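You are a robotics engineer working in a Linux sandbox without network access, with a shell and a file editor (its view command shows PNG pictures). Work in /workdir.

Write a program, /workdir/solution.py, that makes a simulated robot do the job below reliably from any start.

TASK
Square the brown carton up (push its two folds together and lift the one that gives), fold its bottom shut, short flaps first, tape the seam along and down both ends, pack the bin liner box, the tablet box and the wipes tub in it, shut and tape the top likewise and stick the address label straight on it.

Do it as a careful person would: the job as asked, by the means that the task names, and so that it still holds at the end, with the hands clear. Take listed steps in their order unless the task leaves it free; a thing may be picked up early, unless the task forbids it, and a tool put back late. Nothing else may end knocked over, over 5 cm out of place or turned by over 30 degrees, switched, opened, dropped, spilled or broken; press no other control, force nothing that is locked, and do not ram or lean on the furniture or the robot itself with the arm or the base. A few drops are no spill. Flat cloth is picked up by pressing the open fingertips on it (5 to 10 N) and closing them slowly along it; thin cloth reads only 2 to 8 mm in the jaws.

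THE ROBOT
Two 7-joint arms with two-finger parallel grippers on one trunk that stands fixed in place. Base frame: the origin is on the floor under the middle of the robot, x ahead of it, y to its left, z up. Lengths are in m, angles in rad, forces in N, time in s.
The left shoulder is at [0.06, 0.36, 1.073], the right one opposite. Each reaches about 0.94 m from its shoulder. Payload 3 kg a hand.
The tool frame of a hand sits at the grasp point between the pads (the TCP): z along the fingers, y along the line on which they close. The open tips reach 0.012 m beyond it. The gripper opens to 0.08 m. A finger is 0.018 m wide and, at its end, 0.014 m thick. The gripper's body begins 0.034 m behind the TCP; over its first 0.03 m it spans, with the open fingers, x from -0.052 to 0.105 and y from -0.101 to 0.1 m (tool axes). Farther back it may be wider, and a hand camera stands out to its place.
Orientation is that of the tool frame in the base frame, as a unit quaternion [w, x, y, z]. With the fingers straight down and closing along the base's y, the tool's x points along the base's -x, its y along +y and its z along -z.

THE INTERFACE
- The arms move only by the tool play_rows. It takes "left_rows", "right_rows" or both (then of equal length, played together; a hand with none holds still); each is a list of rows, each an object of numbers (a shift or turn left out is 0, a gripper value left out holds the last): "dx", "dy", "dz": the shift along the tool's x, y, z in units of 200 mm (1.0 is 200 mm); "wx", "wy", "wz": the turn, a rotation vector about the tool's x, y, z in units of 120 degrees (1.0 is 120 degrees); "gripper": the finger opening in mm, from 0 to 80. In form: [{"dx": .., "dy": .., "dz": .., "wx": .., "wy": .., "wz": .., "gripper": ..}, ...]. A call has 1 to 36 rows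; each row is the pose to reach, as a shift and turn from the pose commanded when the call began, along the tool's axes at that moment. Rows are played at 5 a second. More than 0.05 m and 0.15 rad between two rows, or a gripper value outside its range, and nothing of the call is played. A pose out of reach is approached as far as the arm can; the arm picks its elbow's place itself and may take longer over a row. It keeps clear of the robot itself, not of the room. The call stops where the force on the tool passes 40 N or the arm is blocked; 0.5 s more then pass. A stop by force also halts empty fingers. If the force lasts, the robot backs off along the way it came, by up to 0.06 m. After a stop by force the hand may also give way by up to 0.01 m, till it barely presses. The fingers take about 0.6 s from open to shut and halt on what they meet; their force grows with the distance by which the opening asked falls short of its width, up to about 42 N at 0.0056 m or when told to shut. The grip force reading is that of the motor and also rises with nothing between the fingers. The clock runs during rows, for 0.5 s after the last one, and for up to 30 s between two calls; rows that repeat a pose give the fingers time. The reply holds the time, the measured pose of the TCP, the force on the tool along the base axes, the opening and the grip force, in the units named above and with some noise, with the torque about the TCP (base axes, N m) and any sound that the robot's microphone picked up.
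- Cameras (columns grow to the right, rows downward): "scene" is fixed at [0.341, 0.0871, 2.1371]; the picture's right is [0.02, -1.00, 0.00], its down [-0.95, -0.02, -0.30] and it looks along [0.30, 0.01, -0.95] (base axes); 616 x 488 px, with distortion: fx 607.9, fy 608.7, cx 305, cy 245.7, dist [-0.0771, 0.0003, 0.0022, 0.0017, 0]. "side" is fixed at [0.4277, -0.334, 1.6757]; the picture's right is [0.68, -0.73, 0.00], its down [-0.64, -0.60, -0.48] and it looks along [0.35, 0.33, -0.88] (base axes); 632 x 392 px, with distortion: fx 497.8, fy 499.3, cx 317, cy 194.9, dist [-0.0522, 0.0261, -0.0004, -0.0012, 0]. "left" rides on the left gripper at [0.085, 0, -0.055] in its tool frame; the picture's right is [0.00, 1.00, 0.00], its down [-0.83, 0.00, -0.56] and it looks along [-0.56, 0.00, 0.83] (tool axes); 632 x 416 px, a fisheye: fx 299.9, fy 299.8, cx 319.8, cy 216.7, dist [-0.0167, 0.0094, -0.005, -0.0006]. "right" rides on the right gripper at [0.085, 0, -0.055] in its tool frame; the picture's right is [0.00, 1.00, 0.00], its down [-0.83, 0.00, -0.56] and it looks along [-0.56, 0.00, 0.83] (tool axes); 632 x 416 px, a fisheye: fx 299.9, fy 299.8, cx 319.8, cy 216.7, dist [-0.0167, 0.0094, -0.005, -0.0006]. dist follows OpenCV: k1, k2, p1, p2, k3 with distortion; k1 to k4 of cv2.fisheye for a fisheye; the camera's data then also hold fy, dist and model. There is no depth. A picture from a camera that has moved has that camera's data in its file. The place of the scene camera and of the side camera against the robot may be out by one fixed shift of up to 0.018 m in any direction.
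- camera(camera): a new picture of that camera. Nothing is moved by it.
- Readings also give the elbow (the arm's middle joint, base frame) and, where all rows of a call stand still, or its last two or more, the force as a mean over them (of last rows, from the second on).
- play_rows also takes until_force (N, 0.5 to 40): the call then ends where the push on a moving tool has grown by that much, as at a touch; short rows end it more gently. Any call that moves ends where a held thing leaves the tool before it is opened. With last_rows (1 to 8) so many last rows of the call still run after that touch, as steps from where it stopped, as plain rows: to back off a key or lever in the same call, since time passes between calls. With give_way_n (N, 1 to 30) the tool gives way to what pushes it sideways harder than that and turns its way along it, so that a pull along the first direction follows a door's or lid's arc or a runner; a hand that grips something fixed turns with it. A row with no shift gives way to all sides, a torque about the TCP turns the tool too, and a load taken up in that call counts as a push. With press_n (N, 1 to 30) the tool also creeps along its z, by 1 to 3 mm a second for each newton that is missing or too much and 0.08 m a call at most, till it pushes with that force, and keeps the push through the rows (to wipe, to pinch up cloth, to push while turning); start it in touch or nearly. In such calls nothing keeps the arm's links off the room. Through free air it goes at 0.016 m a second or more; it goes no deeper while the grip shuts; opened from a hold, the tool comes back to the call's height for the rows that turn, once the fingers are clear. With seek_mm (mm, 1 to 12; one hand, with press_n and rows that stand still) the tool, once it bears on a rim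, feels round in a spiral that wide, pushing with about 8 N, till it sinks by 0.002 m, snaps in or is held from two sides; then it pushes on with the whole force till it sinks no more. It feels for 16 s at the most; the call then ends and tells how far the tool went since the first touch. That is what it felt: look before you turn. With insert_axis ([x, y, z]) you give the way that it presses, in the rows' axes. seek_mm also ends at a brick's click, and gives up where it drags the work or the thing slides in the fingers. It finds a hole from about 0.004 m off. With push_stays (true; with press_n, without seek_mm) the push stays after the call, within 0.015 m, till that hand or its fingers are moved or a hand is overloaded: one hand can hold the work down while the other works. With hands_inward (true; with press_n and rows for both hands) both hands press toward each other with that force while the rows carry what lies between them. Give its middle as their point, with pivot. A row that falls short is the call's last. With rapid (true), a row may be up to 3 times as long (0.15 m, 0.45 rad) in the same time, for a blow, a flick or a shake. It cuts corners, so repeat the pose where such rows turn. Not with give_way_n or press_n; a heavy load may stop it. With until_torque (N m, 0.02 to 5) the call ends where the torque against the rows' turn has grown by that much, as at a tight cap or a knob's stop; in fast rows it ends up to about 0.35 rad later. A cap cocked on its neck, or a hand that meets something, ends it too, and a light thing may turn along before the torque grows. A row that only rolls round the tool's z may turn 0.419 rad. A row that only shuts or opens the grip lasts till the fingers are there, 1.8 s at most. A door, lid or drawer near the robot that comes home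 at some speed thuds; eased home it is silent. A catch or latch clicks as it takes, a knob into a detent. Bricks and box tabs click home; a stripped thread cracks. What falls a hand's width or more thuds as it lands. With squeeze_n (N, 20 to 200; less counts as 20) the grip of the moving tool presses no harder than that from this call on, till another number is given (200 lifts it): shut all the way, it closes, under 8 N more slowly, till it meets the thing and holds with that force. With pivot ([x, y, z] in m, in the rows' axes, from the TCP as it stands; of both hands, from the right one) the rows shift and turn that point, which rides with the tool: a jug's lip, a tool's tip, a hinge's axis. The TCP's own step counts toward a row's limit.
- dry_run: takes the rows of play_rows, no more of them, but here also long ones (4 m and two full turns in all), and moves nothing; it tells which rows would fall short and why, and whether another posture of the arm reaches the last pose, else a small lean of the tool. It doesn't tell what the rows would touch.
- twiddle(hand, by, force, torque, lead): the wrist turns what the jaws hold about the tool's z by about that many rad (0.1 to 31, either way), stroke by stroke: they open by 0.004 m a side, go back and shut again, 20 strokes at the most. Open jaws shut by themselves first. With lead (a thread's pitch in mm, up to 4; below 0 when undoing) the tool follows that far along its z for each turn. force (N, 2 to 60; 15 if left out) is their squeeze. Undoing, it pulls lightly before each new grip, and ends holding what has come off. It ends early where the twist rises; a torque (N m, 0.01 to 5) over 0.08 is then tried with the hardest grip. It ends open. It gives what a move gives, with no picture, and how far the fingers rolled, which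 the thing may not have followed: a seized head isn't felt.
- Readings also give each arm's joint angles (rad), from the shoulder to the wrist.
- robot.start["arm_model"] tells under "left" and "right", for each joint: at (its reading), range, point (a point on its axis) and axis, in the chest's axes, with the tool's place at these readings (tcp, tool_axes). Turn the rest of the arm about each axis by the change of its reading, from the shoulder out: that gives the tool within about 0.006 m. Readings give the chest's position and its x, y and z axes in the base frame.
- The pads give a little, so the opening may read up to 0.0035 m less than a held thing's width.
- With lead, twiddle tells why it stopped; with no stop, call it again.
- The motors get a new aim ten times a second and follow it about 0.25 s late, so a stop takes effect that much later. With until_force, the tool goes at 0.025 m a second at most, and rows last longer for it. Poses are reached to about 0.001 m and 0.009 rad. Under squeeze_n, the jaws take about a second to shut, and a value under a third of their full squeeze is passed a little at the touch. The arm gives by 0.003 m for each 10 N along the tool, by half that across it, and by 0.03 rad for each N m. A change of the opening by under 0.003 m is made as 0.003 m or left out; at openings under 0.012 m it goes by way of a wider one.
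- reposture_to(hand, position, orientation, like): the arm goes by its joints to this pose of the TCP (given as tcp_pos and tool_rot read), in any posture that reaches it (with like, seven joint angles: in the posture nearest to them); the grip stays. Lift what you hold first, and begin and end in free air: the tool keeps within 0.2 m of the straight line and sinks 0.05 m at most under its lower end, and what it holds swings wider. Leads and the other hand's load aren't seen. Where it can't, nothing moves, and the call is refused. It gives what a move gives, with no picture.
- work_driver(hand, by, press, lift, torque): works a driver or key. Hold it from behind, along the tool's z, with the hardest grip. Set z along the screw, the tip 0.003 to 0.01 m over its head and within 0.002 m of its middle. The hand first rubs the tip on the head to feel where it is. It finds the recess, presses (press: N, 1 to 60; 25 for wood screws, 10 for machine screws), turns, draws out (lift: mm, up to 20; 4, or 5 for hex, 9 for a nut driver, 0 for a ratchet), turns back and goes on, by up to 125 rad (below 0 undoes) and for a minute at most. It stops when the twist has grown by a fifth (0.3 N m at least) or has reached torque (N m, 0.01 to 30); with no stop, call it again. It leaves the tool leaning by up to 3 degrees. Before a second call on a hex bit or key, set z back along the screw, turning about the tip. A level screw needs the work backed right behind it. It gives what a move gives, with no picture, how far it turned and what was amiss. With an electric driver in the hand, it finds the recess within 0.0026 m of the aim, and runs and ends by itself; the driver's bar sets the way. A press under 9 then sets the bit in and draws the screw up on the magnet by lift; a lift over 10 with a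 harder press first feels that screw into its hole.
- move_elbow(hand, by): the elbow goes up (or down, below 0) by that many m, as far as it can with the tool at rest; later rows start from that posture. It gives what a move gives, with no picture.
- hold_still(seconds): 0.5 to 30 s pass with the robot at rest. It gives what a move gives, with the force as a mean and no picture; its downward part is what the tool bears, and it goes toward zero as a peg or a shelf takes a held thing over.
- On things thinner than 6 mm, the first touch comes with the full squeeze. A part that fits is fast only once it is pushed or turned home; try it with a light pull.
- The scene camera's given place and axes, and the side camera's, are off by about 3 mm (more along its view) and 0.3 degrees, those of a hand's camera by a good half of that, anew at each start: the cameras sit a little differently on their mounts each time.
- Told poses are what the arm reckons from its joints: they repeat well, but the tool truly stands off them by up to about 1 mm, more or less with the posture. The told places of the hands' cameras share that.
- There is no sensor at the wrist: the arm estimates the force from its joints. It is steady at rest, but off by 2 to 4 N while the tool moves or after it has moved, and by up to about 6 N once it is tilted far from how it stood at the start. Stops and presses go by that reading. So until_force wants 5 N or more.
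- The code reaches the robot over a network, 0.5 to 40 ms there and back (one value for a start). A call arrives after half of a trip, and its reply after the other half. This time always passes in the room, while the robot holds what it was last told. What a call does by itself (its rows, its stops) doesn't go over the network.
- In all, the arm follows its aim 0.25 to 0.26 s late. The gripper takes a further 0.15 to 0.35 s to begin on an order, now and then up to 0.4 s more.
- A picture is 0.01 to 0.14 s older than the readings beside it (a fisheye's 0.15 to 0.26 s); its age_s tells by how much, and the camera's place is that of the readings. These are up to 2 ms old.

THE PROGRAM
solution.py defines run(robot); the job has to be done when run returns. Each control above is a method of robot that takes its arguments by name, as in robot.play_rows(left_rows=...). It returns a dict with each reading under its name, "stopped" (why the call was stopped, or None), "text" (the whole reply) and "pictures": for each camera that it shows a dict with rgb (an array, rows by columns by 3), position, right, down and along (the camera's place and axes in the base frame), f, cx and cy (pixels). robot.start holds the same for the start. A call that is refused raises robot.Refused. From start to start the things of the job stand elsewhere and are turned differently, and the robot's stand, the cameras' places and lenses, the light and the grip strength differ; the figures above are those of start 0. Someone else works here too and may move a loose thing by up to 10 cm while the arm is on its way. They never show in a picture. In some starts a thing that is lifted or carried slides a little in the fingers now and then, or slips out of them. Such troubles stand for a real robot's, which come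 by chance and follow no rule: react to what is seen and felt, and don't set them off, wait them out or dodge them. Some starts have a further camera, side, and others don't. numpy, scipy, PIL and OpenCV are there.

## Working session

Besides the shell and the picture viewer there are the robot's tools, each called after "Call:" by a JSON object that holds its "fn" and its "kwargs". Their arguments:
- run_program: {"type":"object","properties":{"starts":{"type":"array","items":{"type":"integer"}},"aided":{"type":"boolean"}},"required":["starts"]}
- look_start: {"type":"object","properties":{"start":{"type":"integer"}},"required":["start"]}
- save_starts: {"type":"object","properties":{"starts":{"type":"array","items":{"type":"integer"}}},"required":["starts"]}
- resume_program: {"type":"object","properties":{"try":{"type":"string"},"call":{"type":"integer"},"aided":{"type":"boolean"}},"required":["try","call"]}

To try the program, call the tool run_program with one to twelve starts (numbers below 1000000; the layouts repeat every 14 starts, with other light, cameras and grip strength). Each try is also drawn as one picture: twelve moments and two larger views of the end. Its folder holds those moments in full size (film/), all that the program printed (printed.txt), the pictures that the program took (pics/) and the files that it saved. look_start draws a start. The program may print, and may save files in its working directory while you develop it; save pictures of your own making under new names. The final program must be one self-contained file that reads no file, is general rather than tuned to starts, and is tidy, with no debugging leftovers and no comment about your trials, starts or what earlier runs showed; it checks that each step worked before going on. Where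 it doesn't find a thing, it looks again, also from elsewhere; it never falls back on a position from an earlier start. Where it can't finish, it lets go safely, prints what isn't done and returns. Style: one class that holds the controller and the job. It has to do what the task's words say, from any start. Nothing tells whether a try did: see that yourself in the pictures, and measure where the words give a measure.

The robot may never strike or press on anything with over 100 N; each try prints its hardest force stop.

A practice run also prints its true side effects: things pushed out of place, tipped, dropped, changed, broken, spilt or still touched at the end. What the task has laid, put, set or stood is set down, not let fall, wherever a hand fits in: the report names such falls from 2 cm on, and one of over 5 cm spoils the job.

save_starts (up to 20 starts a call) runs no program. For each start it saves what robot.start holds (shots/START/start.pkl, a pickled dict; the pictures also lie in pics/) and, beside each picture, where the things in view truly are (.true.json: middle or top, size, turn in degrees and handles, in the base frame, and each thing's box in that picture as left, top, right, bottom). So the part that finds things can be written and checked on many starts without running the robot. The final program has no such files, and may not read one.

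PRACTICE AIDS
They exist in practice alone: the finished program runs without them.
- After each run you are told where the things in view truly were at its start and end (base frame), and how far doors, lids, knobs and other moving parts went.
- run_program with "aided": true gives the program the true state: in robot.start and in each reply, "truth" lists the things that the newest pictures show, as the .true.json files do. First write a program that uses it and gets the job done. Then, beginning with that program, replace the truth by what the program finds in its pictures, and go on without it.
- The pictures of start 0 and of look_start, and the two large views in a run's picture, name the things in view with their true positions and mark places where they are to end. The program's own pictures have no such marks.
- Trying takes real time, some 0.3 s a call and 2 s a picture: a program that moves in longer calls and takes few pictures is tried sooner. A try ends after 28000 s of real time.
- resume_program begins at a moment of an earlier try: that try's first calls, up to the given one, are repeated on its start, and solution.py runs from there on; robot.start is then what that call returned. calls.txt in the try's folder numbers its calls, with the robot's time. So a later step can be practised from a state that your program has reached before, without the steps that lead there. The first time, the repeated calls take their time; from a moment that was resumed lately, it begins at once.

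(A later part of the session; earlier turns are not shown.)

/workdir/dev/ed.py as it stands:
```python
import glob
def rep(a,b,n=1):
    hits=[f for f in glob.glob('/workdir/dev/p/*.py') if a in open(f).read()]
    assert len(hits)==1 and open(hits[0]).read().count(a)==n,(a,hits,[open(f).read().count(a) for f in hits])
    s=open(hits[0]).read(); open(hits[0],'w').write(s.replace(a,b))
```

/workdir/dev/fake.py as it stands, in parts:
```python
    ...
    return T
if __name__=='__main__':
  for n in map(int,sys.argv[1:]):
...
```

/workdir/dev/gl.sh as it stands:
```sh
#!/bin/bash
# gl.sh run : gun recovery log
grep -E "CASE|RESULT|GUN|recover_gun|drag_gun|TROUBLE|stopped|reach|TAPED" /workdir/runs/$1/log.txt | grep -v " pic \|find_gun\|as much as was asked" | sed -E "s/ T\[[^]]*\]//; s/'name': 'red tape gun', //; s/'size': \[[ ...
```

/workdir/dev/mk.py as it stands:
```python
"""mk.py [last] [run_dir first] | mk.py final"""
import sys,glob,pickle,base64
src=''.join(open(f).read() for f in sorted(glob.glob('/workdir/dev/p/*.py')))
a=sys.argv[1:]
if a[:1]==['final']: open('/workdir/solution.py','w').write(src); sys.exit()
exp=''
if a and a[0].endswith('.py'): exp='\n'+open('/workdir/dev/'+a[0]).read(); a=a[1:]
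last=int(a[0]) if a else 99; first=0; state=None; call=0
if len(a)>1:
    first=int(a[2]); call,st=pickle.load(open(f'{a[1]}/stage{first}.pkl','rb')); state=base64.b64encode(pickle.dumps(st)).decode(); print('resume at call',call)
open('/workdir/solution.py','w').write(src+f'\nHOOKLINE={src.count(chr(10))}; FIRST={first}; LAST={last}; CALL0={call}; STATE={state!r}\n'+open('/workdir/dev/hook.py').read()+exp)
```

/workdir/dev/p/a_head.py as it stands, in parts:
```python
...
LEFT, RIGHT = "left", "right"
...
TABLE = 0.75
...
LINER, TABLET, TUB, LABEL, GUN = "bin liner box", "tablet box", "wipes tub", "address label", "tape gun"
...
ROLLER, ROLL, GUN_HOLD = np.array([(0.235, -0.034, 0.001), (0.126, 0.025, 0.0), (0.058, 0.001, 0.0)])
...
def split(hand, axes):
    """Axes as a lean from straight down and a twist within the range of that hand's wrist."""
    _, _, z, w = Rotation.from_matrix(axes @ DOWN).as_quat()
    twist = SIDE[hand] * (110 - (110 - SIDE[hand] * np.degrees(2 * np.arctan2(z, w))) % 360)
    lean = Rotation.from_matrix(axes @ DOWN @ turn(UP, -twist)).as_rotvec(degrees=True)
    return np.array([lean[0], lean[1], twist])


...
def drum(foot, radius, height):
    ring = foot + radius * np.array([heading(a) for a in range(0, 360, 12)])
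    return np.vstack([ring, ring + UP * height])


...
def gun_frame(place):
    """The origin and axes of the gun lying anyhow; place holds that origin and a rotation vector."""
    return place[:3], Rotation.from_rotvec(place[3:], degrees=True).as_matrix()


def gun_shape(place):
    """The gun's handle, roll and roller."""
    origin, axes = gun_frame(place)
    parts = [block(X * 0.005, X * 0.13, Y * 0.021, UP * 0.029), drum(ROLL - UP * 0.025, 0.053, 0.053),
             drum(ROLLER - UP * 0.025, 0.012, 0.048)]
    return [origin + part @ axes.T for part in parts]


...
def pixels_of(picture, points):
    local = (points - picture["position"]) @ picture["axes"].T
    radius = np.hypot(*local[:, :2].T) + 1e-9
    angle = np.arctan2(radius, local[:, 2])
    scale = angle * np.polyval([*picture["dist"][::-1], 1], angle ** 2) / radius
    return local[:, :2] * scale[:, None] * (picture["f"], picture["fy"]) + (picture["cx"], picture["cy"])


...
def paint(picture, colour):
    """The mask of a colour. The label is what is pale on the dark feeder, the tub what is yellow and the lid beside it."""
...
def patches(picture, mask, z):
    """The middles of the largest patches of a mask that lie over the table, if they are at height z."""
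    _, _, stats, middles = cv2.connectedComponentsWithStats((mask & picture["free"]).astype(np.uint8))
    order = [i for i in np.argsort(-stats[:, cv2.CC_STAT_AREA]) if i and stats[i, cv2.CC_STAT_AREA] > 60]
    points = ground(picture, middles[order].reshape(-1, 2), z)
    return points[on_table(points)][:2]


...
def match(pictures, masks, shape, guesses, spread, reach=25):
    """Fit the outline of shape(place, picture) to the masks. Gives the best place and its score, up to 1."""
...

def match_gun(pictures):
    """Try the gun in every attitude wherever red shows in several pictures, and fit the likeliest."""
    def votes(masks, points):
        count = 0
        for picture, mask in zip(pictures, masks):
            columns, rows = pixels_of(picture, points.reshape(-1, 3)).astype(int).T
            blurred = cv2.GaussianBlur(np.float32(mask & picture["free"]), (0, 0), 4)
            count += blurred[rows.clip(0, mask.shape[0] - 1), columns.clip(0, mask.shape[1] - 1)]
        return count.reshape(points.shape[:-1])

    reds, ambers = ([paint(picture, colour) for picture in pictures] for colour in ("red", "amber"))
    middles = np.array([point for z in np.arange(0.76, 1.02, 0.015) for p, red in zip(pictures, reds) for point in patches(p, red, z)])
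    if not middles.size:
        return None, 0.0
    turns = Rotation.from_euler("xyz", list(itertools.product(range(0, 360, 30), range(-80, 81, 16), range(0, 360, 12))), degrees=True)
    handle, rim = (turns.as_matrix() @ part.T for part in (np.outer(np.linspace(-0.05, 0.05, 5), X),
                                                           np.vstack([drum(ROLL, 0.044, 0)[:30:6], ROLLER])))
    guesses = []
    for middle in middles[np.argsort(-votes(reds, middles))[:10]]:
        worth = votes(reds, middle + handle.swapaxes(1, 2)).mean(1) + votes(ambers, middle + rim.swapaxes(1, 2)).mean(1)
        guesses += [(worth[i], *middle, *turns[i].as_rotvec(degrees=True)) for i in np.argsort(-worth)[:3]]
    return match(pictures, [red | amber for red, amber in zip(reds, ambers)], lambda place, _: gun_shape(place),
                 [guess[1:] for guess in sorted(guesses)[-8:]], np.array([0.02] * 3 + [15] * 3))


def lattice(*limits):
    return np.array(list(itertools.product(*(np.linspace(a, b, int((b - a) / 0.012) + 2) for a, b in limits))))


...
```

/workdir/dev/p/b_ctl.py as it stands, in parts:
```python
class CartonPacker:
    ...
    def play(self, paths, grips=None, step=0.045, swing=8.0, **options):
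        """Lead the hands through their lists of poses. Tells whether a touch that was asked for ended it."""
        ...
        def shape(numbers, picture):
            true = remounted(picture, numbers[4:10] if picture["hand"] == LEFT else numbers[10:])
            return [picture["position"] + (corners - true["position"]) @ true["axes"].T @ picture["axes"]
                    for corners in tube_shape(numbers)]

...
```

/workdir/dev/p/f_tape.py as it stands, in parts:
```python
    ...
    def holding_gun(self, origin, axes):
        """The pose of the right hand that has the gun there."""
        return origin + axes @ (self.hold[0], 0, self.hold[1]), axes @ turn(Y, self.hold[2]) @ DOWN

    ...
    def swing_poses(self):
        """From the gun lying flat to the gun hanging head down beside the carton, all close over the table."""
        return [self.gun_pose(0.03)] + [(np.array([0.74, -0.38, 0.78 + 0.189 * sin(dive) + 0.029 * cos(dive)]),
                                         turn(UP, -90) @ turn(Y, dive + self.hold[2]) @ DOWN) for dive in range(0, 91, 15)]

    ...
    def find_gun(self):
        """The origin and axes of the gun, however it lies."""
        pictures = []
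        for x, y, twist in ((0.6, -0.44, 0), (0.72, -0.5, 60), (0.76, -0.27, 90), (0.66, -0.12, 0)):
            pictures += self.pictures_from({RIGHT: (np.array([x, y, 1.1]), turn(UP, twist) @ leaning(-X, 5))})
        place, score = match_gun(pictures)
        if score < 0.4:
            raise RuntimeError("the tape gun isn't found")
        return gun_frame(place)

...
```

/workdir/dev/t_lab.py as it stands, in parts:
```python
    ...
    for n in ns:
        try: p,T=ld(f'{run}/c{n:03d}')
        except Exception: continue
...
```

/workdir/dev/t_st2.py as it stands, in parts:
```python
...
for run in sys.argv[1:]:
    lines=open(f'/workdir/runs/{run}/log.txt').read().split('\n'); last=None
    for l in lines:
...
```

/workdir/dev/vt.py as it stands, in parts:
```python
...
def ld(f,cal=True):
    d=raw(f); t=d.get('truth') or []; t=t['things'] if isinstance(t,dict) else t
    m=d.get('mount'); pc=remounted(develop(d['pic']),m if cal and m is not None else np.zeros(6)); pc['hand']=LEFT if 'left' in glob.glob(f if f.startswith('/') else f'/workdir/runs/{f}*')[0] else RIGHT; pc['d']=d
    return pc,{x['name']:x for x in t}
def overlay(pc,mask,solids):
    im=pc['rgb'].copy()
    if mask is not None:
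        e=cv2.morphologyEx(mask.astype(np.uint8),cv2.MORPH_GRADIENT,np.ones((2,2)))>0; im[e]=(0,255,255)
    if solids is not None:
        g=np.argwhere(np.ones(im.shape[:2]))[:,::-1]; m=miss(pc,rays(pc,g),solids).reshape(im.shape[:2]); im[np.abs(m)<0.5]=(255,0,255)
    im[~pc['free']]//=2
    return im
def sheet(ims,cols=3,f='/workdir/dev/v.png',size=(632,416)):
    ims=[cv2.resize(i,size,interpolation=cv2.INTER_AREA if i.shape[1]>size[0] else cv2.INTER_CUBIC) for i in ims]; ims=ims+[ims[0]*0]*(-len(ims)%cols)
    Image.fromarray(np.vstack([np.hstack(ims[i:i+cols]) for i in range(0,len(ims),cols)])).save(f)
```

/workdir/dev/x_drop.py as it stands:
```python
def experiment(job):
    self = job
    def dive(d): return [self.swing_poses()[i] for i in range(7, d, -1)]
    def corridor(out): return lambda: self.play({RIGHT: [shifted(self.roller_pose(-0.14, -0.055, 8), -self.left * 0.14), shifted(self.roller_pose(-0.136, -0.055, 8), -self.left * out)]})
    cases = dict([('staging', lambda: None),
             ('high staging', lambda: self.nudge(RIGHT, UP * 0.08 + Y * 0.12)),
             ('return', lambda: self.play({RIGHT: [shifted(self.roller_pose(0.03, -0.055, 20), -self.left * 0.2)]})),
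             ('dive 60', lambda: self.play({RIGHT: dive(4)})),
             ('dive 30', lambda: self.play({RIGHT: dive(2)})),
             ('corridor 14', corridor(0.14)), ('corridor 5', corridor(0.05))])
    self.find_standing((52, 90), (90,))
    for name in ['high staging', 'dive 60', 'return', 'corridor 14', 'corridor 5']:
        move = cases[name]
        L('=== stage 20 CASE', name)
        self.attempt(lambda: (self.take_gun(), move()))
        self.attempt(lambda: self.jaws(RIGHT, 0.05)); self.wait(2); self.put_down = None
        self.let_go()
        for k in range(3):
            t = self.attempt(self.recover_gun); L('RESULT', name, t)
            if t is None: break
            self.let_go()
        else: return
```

```bash
cd /workdir/dev; ./gl.sh 068_start1 | head -90
```

```text
=== stage 20 CASE high staging
   GUN sc 0.65 {'centre': [0.729, -0.275, 0.799], 'yaw': -180.0, 'tilt': 90, 'foot_top_z': [0.686, 0.913], 'handles': [[0.823, -0.275, 0.782]]}
   GUN at [820 -275 780] u [-0.93 0.02 0.36] v [-0.35 0.16 -0.92] w [-0.08 -0.99 -0.14]
140 travel:570  |r [722 -300 879] F[0.6 -1.8 1.5] w79.9 g0 q[-0.2 0.8 0.3 1.4 0.2 1.3 -3.1]
141 recover_gun:1181  |r [703 -278 827] F[0.4 -2.5 2.0] w79.9 g0 q[-0.2 0.8 0.3 1.5 0.2 1.2 -3.1]
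142 jaws:549  |r [706 -280 834] F[2.7 -3.9 13.5] w56.4 g38 q[-0.2 0.8 0.3 1.5 0.2 1.2 -3.1]
143 recover_gun:1185  |r [703 -279 857] F[1.9 -1.4 -3.0] w56.3 g38 q[-0.2 0.8 0.3 1.5 0.2 1.2 -3.1]
144 travel:570  |r [740 -420 890] F[1.5 -3.6 -2.5] w55.4 g35 q[-0.2 0.8 -0.0 1.5 0.8 1.3 -0.7]
145 recover_gun:1188  |r [741 -420 820] F[1.7 -5.0 0.2] w55.3 g34 q[-0.2 0.9 -0.0 1.4 0.9 1.2 -0.7]
146 jaws:549  |r [740 -419 820] F[2.3 -6.4 -0.4] w79.9 g0 q[-0.2 0.9 -0.0 1.4 0.8 1.2 -0.7]
147 recover_gun:1190  |r [739 -483 884] F[1.4 -5.2 0.6] w79.9 g0 q[-0.3 0.8 -0.1 1.3 0.8 1.4 -0.7]
   GUN sc 0.39 {'centre': [0.703, -0.417, 0.779], 'yaw': 1.0, 'tilt': 0, 'foot_top_z': [0.75, 0.808], 'handles': [[0.609, -0.435, 0.779]]}
RESULT high staging the tape gun isn't found
   GUN sc 0.74 {'centre': [0.703, -0.417, 0.779], 'yaw': 1.0, 'tilt': 0, 'foot_top_z': [0.75, 0.808], 'handles': [[0.609, -0.435, 0.779]]}
   GUN at [612 -435 777] u [1.00 0.02 -0.02] v [-0.02 1.00 0.04] w [0.02 -0.04 1.00]
170 travel:570  |r [669 -436 836] F[0.3 -1.3 0.5] w44.9 g0 q[0.0 0.5 -0.2 2.0 0.2 0.7 -0.3]
171 recover_gun:1181  |r [667 -434 775] F[-0.5 -0.1 1.8] w44.9 g0 q[0.0 0.7 -0.1 1.9 0.2 0.6 -0.3]
172 jaws:549  |r [667 -434 776] F[0.3 -1.8 1.9] w22.1 g38 q[0.0 0.7 -0.1 1.9 0.2 0.6 -0.3]
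173 recover_gun:1185  |r [666 -435 805] F[0.0 -1.1 -4.2] w21.8 g38 q[0.0 0.6 -0.1 2.0 0.2 0.6 -0.3]
174 travel:570  |r [711 -410 839] F[0.6 -1.3 -2.9] w21.8 g38 q[0.0 0.6 -0.1 1.8 0.1 0.7 -0.3]
175 recover_gun:1188  |r [712 -409 775] F[-0.3 -2.0 -1.7] w21.8 g38 q[0.0 0.8 -0.1 1.8 0.1 0.6 -0.3]
176 jaws:549  |r [712 -409 775] F[0.2 -0.9 0.5] w44.9 g0 q[0.0 0.8 -0.1 1.8 0.1 0.6 -0.3]
177 recover_gun:1190  |r [711 -409 865] F[0.3 -1.0 -0.1] w44.9 g0 q[0.0 0.6 -0.1 1.8 0.1 0.8 -0.3]
RESULT high staging None
=== stage 20 CASE dive 60
   GUN sc 0.58 {'centre': [0.814, -0.269, 0.799], 'yaw': -112.0, 'tilt': 90, 'foot_top_z': [0.686, 0.913], 'handles': [[0.849, -0.183, 0.782]]}
   GUN at [851 -184 778] u [-0.35 -0.87 0.36] v [-0.10 -0.35 -0.93] w [0.93 -0.36 0.04]
201 travel:570  |r [807 -285 885] F[0.6 0.6 1.7] w79.9 g0 q[0.1 0.9 0.0 1.2 -0.2 1.1 -1.0]
202 recover_gun:1181  |r [805 -297 827] F[-0.2 1.4 1.6] w79.9 g0 q[0.1 1.0 0.0 1.2 -0.2 1.0 -0.9]
203 jaws:549  |r [806 -297 828] F[-0.4 -0.5 1.0] w54.5 g38 q[0.1 1.0 0.0 1.2 -0.2 1.1 -1.0]
204 recover_gun:1185  |r [806 -296 858] F[-1.0 0.6 -3.0] w54.5 g38 q[0.1 0.9 0.0 1.2 -0.2 1.1 -1.0]
205 travel:570  |r [739 -420 890] F[-2.2 4.8 -4.6] w54.5 g38 q[0.5 0.8 -0.5 1.6 -0.6 1.0 0.5]
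206 recover_gun:1188  |r [741 -420 822] F[-1.3 4.5 -5.3] w54.0 g36 q[0.4 0.9 -0.5 1.6 -0.5 0.9 0.5]
207 jaws:549  |r [741 -419 823] F[-0.8 5.1 -2.3] w79.9 g0 q[0.4 0.9 -0.5 1.6 -0.5 0.9 0.5]
208 recover_gun:1190  |r [740 -355 886] F[-0.7 2.8 -0.3] w79.9 g0 q[0.5 0.8 -0.4 1.6 -0.5 1.1 0.5]
   GUN sc 0.66 {'centre': [0.771, -0.397, 0.779], 'yaw': -176.0, 'tilt': 0, 'foot_top_z': [0.75, 0.808], 'handles': [[0.863, -0.374, 0.779]]}
   GUN at [859 -376 778] u [-1.00 -0.07 -0.03] v [0.07 -1.00 -0.03] w [-0.03 -0.03 1.00]
217 travel:570  |r [803 -379 835] F[0.5 -1.5 0.1] w44.9 g0 q[0.0 0.9 -0.1 1.4 0.1 0.9 -3.3]
218 recover_gun:1181  |r [805 -380 776] F[0.3 -0.5 1.1] w44.9 g0 q[0.0 1.0 -0.1 1.3 0.2 0.8 -3.3]
219 jaws:549  |r [804 -380 776] F[-0.1 -0.5 1.2] w22.0 g38 q[0.1 1.0 -0.1 1.3 0.2 0.8 -3.3]
220 recover_gun:1185  |r [805 -380 805] F[0.4 -0.5 -4.1] w21.8 g38 q[0.0 0.9 -0.1 1.3 0.2 0.8 -3.3]
221 travel:570  |r [707 -410 839] F[0.3 -0.8 -3.5] w21.8 g38 q[0.5 0.8 -0.7 1.8 0.6 0.8 -0.6]
222 recover_gun:1188  |r [707 -410 776] F[0.0 -0.8 -1.6] w21.8 g38 q[0.5 0.9 -0.6 1.8 0.7 0.7 -0.7]
223 jaws:549  |r [708 -409 776] F[-0.9 -0.5 0.7] w44.9 g0 q[0.5 0.9 -0.6 1.8 0.7 0.7 -0.7]
224 recover_gun:1190  |r [708 -410 866] F[0.2 -0.6 0.0] w44.9 g0 q[0.6 0.7 -0.7 1.8 0.6 0.9 -0.6]
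RESULT dive 60 None
=== stage 20 CASE return
     >> stopped in row 6 (right hand): the held thing left the tool
   GUN sc 0.34 {'centre': [0.747, -0.366, 0.779], 'yaw': 1.0, 'tilt': 0, 'foot_top_z': [0.75, 0.808], 'handles': [[0.654, -0.384, 0.779]]}
RESULT return the tape gun isn't found
   GUN sc 0.37 {'centre': [0.747, -0.366, 0.779], 'yaw': 1.0, 'tilt': 0, 'foot_top_z': [0.75, 0.808], 'handles': [[0.654, -0.384, 0.779]]}
RESULT return the tape gun isn't found
   GUN sc 0.34 {'centre': [0.747, -0.366, 0.779], 'yaw': 1.0, 'tilt': 0, 'foot_top_z': [0.75, 0.808], 'handles': [[0.654, -0.384, 0.779]]}
RESULT return the tape gun isn't found
```

```bash
cd /workdir/dev; cat > t_gun.py <<'EOF'
from vt import *
import re
def sets(run):
    lines=open(f'/workdir/runs/{run}/log.txt').read().split('\n'); cur=[]
    for l in lines:
        m=re.match(r'(\d+) pic right find_gun',l)
        if m: cur.append(int(m.group(1)))
        if l.startswith('   GUN sc'):
            yield [f'{run}/c{n:03d}' for n in cur[-4:]], eval(l[l.index('{'):]) if '{' in l else None; cur=[]
if __name__=='__main__':
    S=list(sets(sys.argv[1])); fs,t=S[int(sys.argv[2])]; pics=[ld(f)[0] for f in fs]
    place,sc=match_gun(pics); print(place,sc,t)
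    sheet([overlay(p,paint(p,'red')|paint(p,'amber'),gun_shape(place)) for p in pics],2)
EOF
python3 t_gun.py 068_start1 -1
```

```text
[  0.7738  -0.3474   0.8097 -53.1228  56.4952  32.1921] 0.3432309904125176 {'name': 'red tape gun', 'centre': [0.747, -0.366, 0.779], 'size': [0.307, 0.125, 0.058], 'yaw': 1.0, 'tilt': 0, 'foot_top_z': [0.75, 0.808], 'handles': [[0.654, -0.384, 0.779]]}
```

View /workdir/dev/v.png

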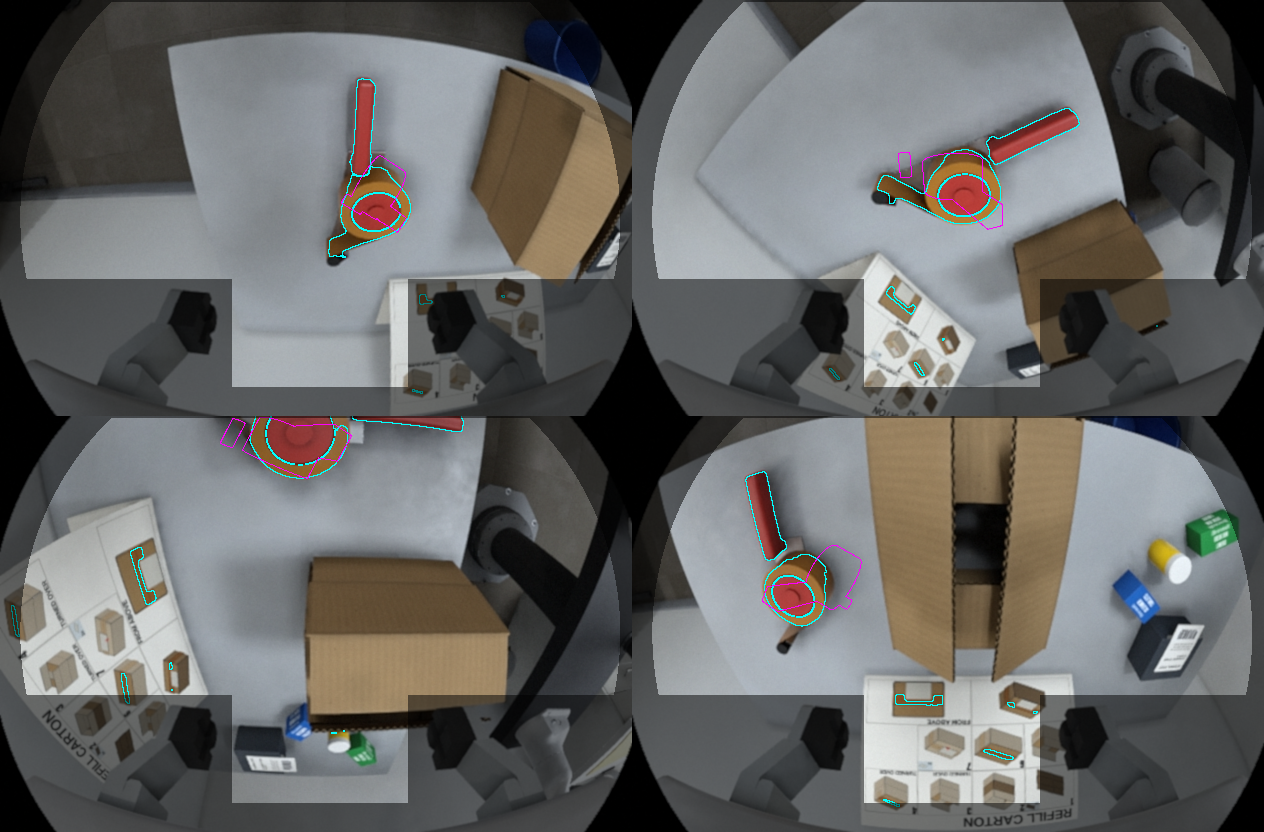

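```bash
cd /workdir/dev; python3 - <<'EOF'
import re
s=open('p/a_head.py').read()
a=s.index('def match_gun'); b=s.index('def lattice')
s=s[:a]+'''def match_gun(pictures):
    """Try the gun in every attitude wherever red shows in several pictures, and fit the likeliest."""
    def votes(colour, points):
        count = 0
        for picture, shares in zip(pictures, blurred[colour]):
            columns, rows = pixels_of(picture, points.reshape(-1, 3)).astype(int).T
            count += shares[rows.clip(0, shares.shape[0] - 1), columns.clip(0, shares.shape[1] - 1)]
        return count.reshape(points.shape[:-1]) * (points[..., 2] > TABLE - 0.01)

    masks = {colour: [paint(picture, colour) & picture["free"] for picture in pictures] for colour in ("red", "amber")}
    blurred = {colour: [cv2.GaussianBlur(np.float32(mask), (0, 0), 4) for mask in masks[colour]] for colour in masks}
    middles = [point for z in np.arange(0.76, 1.02, 0.015) for p, red in zip(pictures, masks["red"]) for point in patches(p, red, z)]
    middles = np.unique(np.round(np.reshape(middles, (-1, 3)), 2), axis=0)
    turns = Rotation.from_euler("xyz", list(itertools.product(range(0, 360, 30), range(-80, 81, 16), range(0, 360, 12))), degrees=True)
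    handle, rim = (part @ turns.inv().as_matrix() for part in (np.outer(np.linspace(-0.055, 0.055, 5), X),
                                                               np.vstack([drum(ROLL, 0.044, 0)[:30:6], ROLLER])))
    guesses = []
    for middle in middles[np.argsort(-votes("red", middles))[:40]]:
        worth = votes("red", middle + handle).mean(1) + votes("amber", middle + rim).mean(1)
        guesses += [(worth[i], *middle, *turns[i].as_rotvec(degrees=True)) for i in np.argsort(-worth)[:3]]
    return match(pictures, [red | amber for red, amber in zip(*masks.values())], lambda place, _: gun_shape(place),
                 [guess[1:] for guess in sorted(guesses)[-12:]], np.array([0.02] * 3 + [15] * 3))


'''+s[b:]
open('p/a_head.py','w').write(s)
EOF
cat > t_gun2.py <<'EOF'
from t_gun import *
for run in sorted(glob.glob('/workdir/runs/0[67]*')):
    run=run.split('/')[-1]; last=None
    for k,(fs,t) in enumerate(sets(run)):
        if t is None or t==last: continue
        last=t; pics=[ld(f)[0] for f in fs]; t0=time.time(); place,sc=match_gun(pics); o,R=gun_frame(place)
        print(run,k,f'{sc:.2f}','handle err',((o-t['handles'][0])*1000).round(),'centre err',((o+R@(0.0935,0.017,0)-t['centre'])*1000).round(),'tilt',t['tilt'],round(np.degrees(np.arccos(R[2,2]))),f'{time.time()-t0:.1f}s')
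EOF
python3 t_gun2.py
```

```text
061_start46 0 0.82 handle err [ 1. -3.  0.] centre err [ 2. -2. -2.] tilt 0 2 3.8s
062_start42 0 0.63 handle err [-5.  1.  0.] centre err [-4.  1.  3.] tilt 90 92 3.8s
062_start42 1 0.71 handle err [-4. -0. -1.] centre err [-4. -1. -4.] tilt 0 3 3.8s
062_start42 2 0.68 handle err [-2.  1. -2.] centre err [-2.  3. -1.] tilt 90 94 3.8s
062_start42 3 0.67 handle err [-3.  1. -2.] centre err [-4. -0. -5.] tilt 0 2 3.6s
062_start42 4 0.42 handle err [-6.  4.  0.] centre err [-7.  0.  6.] tilt 176 173 3.6s
062_start42 5 0.78 handle err [ 0.  1. -3.] centre err [ 0.  2. -3.] tilt 90 89 3.8s
064_start10 0 0.73 handle err [ 1. -3.  1.] centre err [ 2. -3. -2.] tilt 0 2 3.8s
064_start11 0 0.76 handle err [-0. -3. -0.] centre err [ 1. -3. -3.] tilt 0 2 3.6s
067_start1 0 0.63 handle err [-2. -1. -2.] centre err [-1.  5. -1.] tilt 90 100 3.8s
068_start1 0 0.65 handle err [-5. -1.  0.] centre err [-4.  4.  1.] tilt 90 99 3.9s
068_start1 1 0.74 handle err [ 3.  0. -2.] centre err [ 2.  1. -3.] tilt 0 3 3.9s
068_start1 3 0.58 handle err [ 2. -1. -4.] centre err [ 2. -2. -3.] tilt 90 88 3.7s
068_start1 4 0.67 handle err [-3. -1. -1.] centre err [-3. -2. -4.] tilt 0 2 3.6s
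068_start1 5 0.80 handle err [ 3. -0. -1.] centre err [ 3.  1. -3.] tilt 0 1 3.6s
```

```bash
cd /workdir/dev; python3 - <<'EOF'
from ed import rep
rep("""        if score < 0.4:
            raise RuntimeError("the tape gun isn't found")""","""        if score < 0.3:
            raise RuntimeError("the tape gun isn't found")""")
s=open('x_drop.py').read()
s=s.replace("('corridor 14',","('beside', lambda: self.play({RIGHT: self.swing_poses()[::-1] + [self.holding_gun(np.array([0.63, self.bench - 0.165, 0.8]), np.eye(3))]})),\n ('corridor 14',")
s=s.replace("['high staging', 'dive 60', 'return', 'corridor 14', 'corridor 5']","['beside', 'return', 'staging', 'dive 30', 'corridor 14', 'corridor 5']")
open('x_drop.py','w').write(s)
EOF
python3 mk.py x_drop.py 8 ../runs/066_start1 8; sed -i 's/ T\\\[\[^\]\]\*\\\]\/\/;/ T\\[[^]]*\\]\/\/; s\/ q\\[[^]]*\\]\/\/;/' gl.sh; cat gl.sh
```

```text
resume at call 113
#!/bin/bash
# gl.sh run : gun recovery log
grep -E "CASE|RESULT|GUN|recover_gun|drag_gun|TROUBLE|stopped|reach|TAPED" /workdir/runs/$1/log.txt | grep -v " pic \|find_gun\|as much as was asked" | sed -E "s/ T\[[^]]*\]//; s/ q\[[^]]*\]//; s/'name': 'red tape gun', //; s/'size': \[[^]]*\], //; s/; the commanded.*//; s/t[0-9]+ //; s/<[a-z_<>]+:[0-9]+//" | cut -c1-150
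```

Call:
{"fn": "resume_program", "kwargs": {"try": "066_start1", "call": 113, "aided": true}}

```text
start 1: the program ran to its end; ended at 1085 s after 328 calls; force stops 0; side effects: none; picture: runs/069_start1/film.png
truly, at the start (base frame, m): brown carton middle [0.74, 0.025, 0.752], turned -90.0 degrees; bin liner box middle [0.655, 0.329, 0.772], turned 119.0 degrees; brown carton inside top [0.695, 0.025, 0.828], turned -90.0 degrees; tablet box middle [0.798, 0.194, 0.775], turned -126.0 degrees; wipes tub middle [0.719, 0.227, 0.785], turned 177.0 degrees; address label middle [0.875, 0.31, 0.825], turned -90.0 degrees; brown carton back bottom flap middle [0.651, -0.125, 0.761], turned to 0.0 degrees (shut 90.0, open 0.0); brown carton right bottom flap middle [0.655, -0.16, 0.754], turned to -0.0 degrees (shut 90.0, open 0.0); brown carton back wall middle [0.74, -0.125, 0.761], turned to 178.0 degrees (shut 90.0, open 0.0); brown carton right wall middle [0.74, -0.16, 0.754], turned to 2.0 degrees (shut 90.0, open 0.0); brown carton front bottom flap middle [0.651, 0.025, 0.752], turned to 0.0 degrees (shut 90.0, open 0.0); brown carton back top flap middle [0.829, -0.125, 0.761], turned to 0.0 degrees (shut 90.0, open 0.0); brown carton right top flap middle [0.825, -0.16, 0.754], turned to -0.0 degrees (shut 90.0, open 0.0); brown carton left bottom flap middle [0.655, 0.06, 0.758], turned to 0.0 degrees (shut 90.0, open 0.0); brown carton left wall middle [0.74, 0.06, 0.758], turned to 2.0 degrees (shut 90.0, open 0.0); brown carton front top flap middle [0.829, 0.025, 0.752], turned to 0.0 degrees (shut 90.0, open 0.0)
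truly, at the end (base frame, m): brown carton middle [0.557, -0.087, 0.876], turned -24.0 degrees; bin liner box middle [0.655, 0.329, 0.772], turned 119.0 degrees; brown carton inside top [0.588, -0.017, 0.921], turned -24.0 degrees; tablet box middle [0.798, 0.194, 0.775], turned -126.0 degrees; wipes tub middle [0.719, 0.227, 0.785], turned 177.0 degrees; address label middle [0.875, 0.31, 0.825], turned -90.0 degrees; red tape gun middle [0.714, -0.388, 0.779], turned 11.0 degrees; brown carton back bottom flap middle [0.607, 0.026, 0.951], turned to 51.3 degrees (shut 90.0, open 0.0); brown carton right wall middle [0.691, -0.062, 0.876], turned to 89.9 degrees (shut 90.0, open 0.0); brown carton front top flap middle [0.557, -0.088, 0.788], turned to -0.9 degrees (shut 90.0, open 0.0); brown carton right top flap middle [0.69, -0.062, 0.792], turned to 1.1 degrees (shut 90.0, open 0.0); brown carton back wall middle [0.619, 0.053, 0.876], turned to 90.1 degrees (shut 90.0, open 0.0); brown carton left bottom flap middle [0.521, 0.013, 0.925], turned to 87.0 degrees (shut 90.0, open 0.0); brown carton right bottom flap middle [0.656, -0.047, 0.925], turned to 87.0 degrees (shut 90.0, open 0.0); brown carton front bottom flap middle [0.569, -0.06, 0.951], turned to 51.1 degrees (shut 90.0, open 0.0); brown carton left wall middle [0.486, 0.028, 0.876], turned to 89.9 degrees (shut 90.0, open 0.0)
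truly, parts that move: brown carton back bottom flap turns from 90 (shut) to 0 (open) degrees: 0 at the start, 0 to 52.4 on the way, 51.3 at the end; brown carton right bottom flap turns from 90 (shut) to 0 (open) degrees: -0 at the start, -0 to 87.7 on the way, 87 at the end; brown carton back wall turns from 90 (shut) to 0 (open) degrees: 178 at the start, 90.1 to 178 on the way, 90.1 at the end; brown carton right wall turns from 90 (shut) to 0 (open) degrees: 2 at the start, 2 to 89.9 on the way, 89.9 at the end; brown carton front bottom flap turns from 90 (shut) to 0 (open) degrees: 0 at the start, 0 to 51.6 on the way, 51.1 at the end; brown carton back top flap turns from 90 (shut) to 0 (open) degrees: 0 at the start, 0 to 2 on the way, 1.4 at the end; brown carton right top flap turns from 90 (shut) to 0 (open) degrees: -0 at the start, -0 to 1.1 on the way, 1.1 at the end; brown carton left bottom flap turns from 90 (shut) to 0 (open) degrees: 0 at the start, 0 to 87.6 on the way, 87 at the end
The carton is packed, taped and labelled.
solution.py:1142: RuntimeWarning: invalid value encountered in arccos
  reach, lean = stretch(RIGHT, shifted(pose, -pose[1][:, 2] * 0.03)), np.degrees(np.arccos(-pose[1][2, 2]))
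```

```bash
cd /workdir/dev; ./gl.sh 069_start1 | grep -v "recover_gun\|^[0-9]* jaws\|^[0-9]* travel" | head -70
```

```text
=== stage 20 CASE beside
   GUN sc 0.76 {'centre': [0.725, -0.255, 0.779], 'yaw': 4.0, 'tilt': 0, 'foot_top_z': [0.75, 0.808], 'handles': [[0.633, -0.28, 0.779]]}
   GUN at [636 -279 778] u [1.00 0.09 -0.02] v [-0.09 0.99 0.06] w [0.03 -0.05 1.00]
RESULT beside None
=== stage 20 CASE return
   GUN sc 0.65 {'centre': [0.711, -0.303, 0.799], 'yaw': -178.0, 'tilt': 90, 'foot_top_z': [0.686, 0.913], 'handles': [[0.804, -0.3, 0.782]]}
   GUN at [800 -301 782] u [-0.93 -0.02 0.37] v [-0.37 0.09 -0.92] w [-0.01 -1.00 -0.09]
   GUN sc 0.66 {'centre': [0.774, -0.414, 0.779], 'yaw': -177.0, 'tilt': 0, 'foot_top_z': [0.75, 0.808], 'handles': [[0.867, -0.392, 0.779]]}
   GUN at [863 -394 779] u [-1.00 -0.04 -0.03] v [0.04 -1.00 -0.08] w [-0.02 -0.08 1.00]
RESULT return None
=== stage 20 CASE staging
   GUN sc 0.60 {'centre': [0.693, -0.377, 0.799], 'yaw': -177.0, 'tilt': 90, 'foot_top_z': [0.686, 0.913], 'handles': [[0.787, -0.372, 0.782]]}
   GUN at [785 -372 779] u [-0.93 -0.04 0.36] v [-0.36 0.07 -0.93] w [0.01 -1.00 -0.08]
   GUN sc 0.67 {'centre': [0.768, -0.414, 0.779], 'yaw': -176.0, 'tilt': 0, 'foot_top_z': [0.75, 0.808], 'handles': [[0.86, -0.39, 0.779]]}
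   GUN at [856 -391 778] u [-1.00 -0.08 -0.04] v [0.08 -1.00 -0.00] w [-0.04 -0.01 1.00]
RESULT staging None
=== stage 20 CASE dive 30
   GUN sc 0.75 {'centre': [0.731, -0.387, 0.779], 'yaw': -74.0, 'tilt': 0, 'foot_top_z': [0.75, 0.808], 'handles': [[0.688, -0.302, 0.779]]}
   GUN at [688 -306 780] u [0.29 -0.96 -0.02] v [0.96 0.29 -0.03] w [0.03 -0.01 1.00]
RESULT dive 30 None
=== stage 20 CASE corridor 14
   GUN sc 0.48 {'centre': [0.826, -0.412, 0.777], 'yaw': 167.0, 'tilt': 176, 'foot_top_z': [0.737, 0.818], 'handles': [[0.913, -0.451, 0.771]]}
   GUN at [910 -451 770] u [-0.97 0.26 0.00] v [0.26 0.96 0.10] w [0.03 0.10 -0.99]
   GUN sc 0.47 {'centre': [0.828, -0.409, 0.777], 'yaw': 167.0, 'tilt': 176, 'foot_top_z': [0.737, 0.818], 'handles': [[0.916, -0.447, 0.771]]}
   GUN at [911 -447 771] u [-0.97 0.23 0.04] v [0.23 0.97 0.04] w [-0.03 0.04 -1.00]
     >> stopped in row 3 (right hand): the held thing left the tool
RESULT corridor 14 the arm was stopped: stopped in row 3 (right hand): the held thing left the tool
   GUN sc 0.52 {'centre': [0.845, -0.404, 0.777], 'yaw': 179.0, 'tilt': 176, 'foot_top_z': [0.737, 0.818], 'handles': [[0.938, -0.424, 0.771]]}
   GUN at [935 -425 770] u [-1.00 0.03 0.02] v [0.04 0.99 0.11] w [-0.02 0.11 -0.99]
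327 drag_gun:1163  |r [811 -394 821] F[0.0 -1.2 -0.1] w0.0 g29
328 drag_gun:1165  |r [743 -439 820] F[4.2 0.1 10.6] w0.0 g30
329 drag_gun:1166  |r [740 -439 863] F[0.6 -0.7 0.1] w0.0 g29
   GUN sc 0.46 {'centre': [0.781, -0.45, 0.777], 'yaw': -180.0, 'tilt': 176, 'foot_top_z': [0.737, 0.818], 'handles': [[0.875, -0.467, 0.771]]}
   GUN at [869 -468 771] u [-1.00 -0.00 0.06] v [0.00 1.00 0.06] w [-0.06 0.06 -1.00]
   GUN sc 0.70 {'centre': [0.635, -0.421, 0.837], 'yaw': -57.0, 'tilt': 90, 'foot_top_z': [0.681, 0.993], 'handles': [[0.608, -0.38, 0.918]]}
   GUN at [607 -380 917] u [0.35 -0.55 -0.76] v [-0.34 0.68 -0.65] w [0.88 0.48 0.05]
   GUN sc 0.74 {'centre': [0.766, -0.384, 0.779], 'yaw': -160.0, 'tilt': 0, 'foot_top_z': [0.75, 0.808], 'handles': [[0.848, -0.335, 0.779]]}
   GUN at [845 -337 778] u [-0.94 -0.35 -0.03] v [0.35 -0.94 -0.03] w [-0.02 -0.04 1.00]
     >> right hand out of reach, approached as far as the arm can: row 30 (row 30: joint 1, 7 at its end (1 is at the shoulder); short by 0.019 m and 
RESULT corridor 14 a pose is out of reach
   GUN sc 0.72 {'centre': [0.766, -0.384, 0.779], 'yaw': -160.0, 'tilt': 0, 'foot_top_z': [0.75, 0.808], 'handles': [[0.848, -0.335, 0.779]]}
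   GUN at [844 -337 778] u [-0.94 -0.35 -0.03] v [0.35 -0.94 -0.03] w [-0.01 -0.04 1.00]
RESULT corridor 14 None
=== stage 20 CASE corridor 5
   GUN sc 0.69 {'centre': [0.881, -0.162, 0.809], 'yaw': 179.0, 'tilt': 90, 'foot_top_z': [0.727, 0.89], 'handles': [[0.976, -0.163, 0.814]]}
   GUN at [975 -165 812] u [-0.99 0.04 0.13] v [-0.12 0.12 -0.99] w [-0.06 -0.99 -0.11]
   GUN sc 0.75 {'centre': [0.707, -0.416, 0.779], 'yaw': -1.0, 'tilt': 0, 'foot_top_z': [0.75, 0.808], 'handles': [[0.613, -0.431, 0.779]]}
   GUN at [615 -431 777] u [1.00 -0.02 -0.02] v [0.02 1.00 0.07] w [0.02 -0.07 1.00]
RESULT corridor 5 None
```

```bash
cd /workdir/dev; ./gl.sh 069_start1 | sed -n '/corridor 5/,$p' | head -16; python3 t_gun.py 069_start1 -2 | cut -c1-60
```

```text
=== stage 20 CASE corridor 5
   GUN sc 0.69 {'centre': [0.881, -0.162, 0.809], 'yaw': 179.0, 'tilt': 90, 'foot_top_z': [0.727, 0.89], 'handles': [[0.976, -0.163, 0.814]]}
   GUN at [975 -165 812] u [-0.99 0.04 0.13] v [-0.12 0.12 -0.99] w [-0.06 -0.99 -0.11]
417 travel:569  |r [842 -166 891] F[1.3 -1.4 -0.6] w79.9 g0
418 recover_gun:1180  |r [846 -160 832] F[0.4 -2.1 0.4] w79.9 g0
419 jaws:548  |r [846 -161 833] F[0.0 -2.2 2.8] w55.2 g38
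420 recover_gun:1184  |r [846 -160 861] F[1.1 -1.8 -5.8] w55.2 g38
421 travel:569  |r [740 -420 889] F[2.0 -4.5 -2.5] w55.2 g38
422 travel:569  |r [740 -421 889] F[1.8 -4.0 -2.5] w55.2 g38
423 recover_gun:1187  |r [740 -419 820] F[2.2 -5.7 -1.2] w55.2 g38
424 jaws:548  |r [740 -420 819] F[3.0 -5.6 -0.1] w79.9 g0
425 recover_gun:1189  |r [739 -484 883] F[2.7 -5.0 0.5] w79.9 g0
   GUN sc 0.75 {'centre': [0.707, -0.416, 0.779], 'yaw': -1.0, 'tilt': 0, 'foot_top_z': [0.75, 0.808], 'handles': [[0.613, -0.431, 0.779]]}
   GUN at [615 -431 777] u [1.00 -0.02 -0.02] v [0.02 1.00 0.07] w [0.02 -0.07 1.00]
434 travel:569  |r [673 -437 837] F[1.1 -1.3 1.6] w44.9 g0
435 recover_gun:1180  |r [670 -432 776] F[0.6 -1.2 1.6] w44.9 g0
[   0.9754   -0.1646    0.8122    4.9011 -129.0221  114.9189
```

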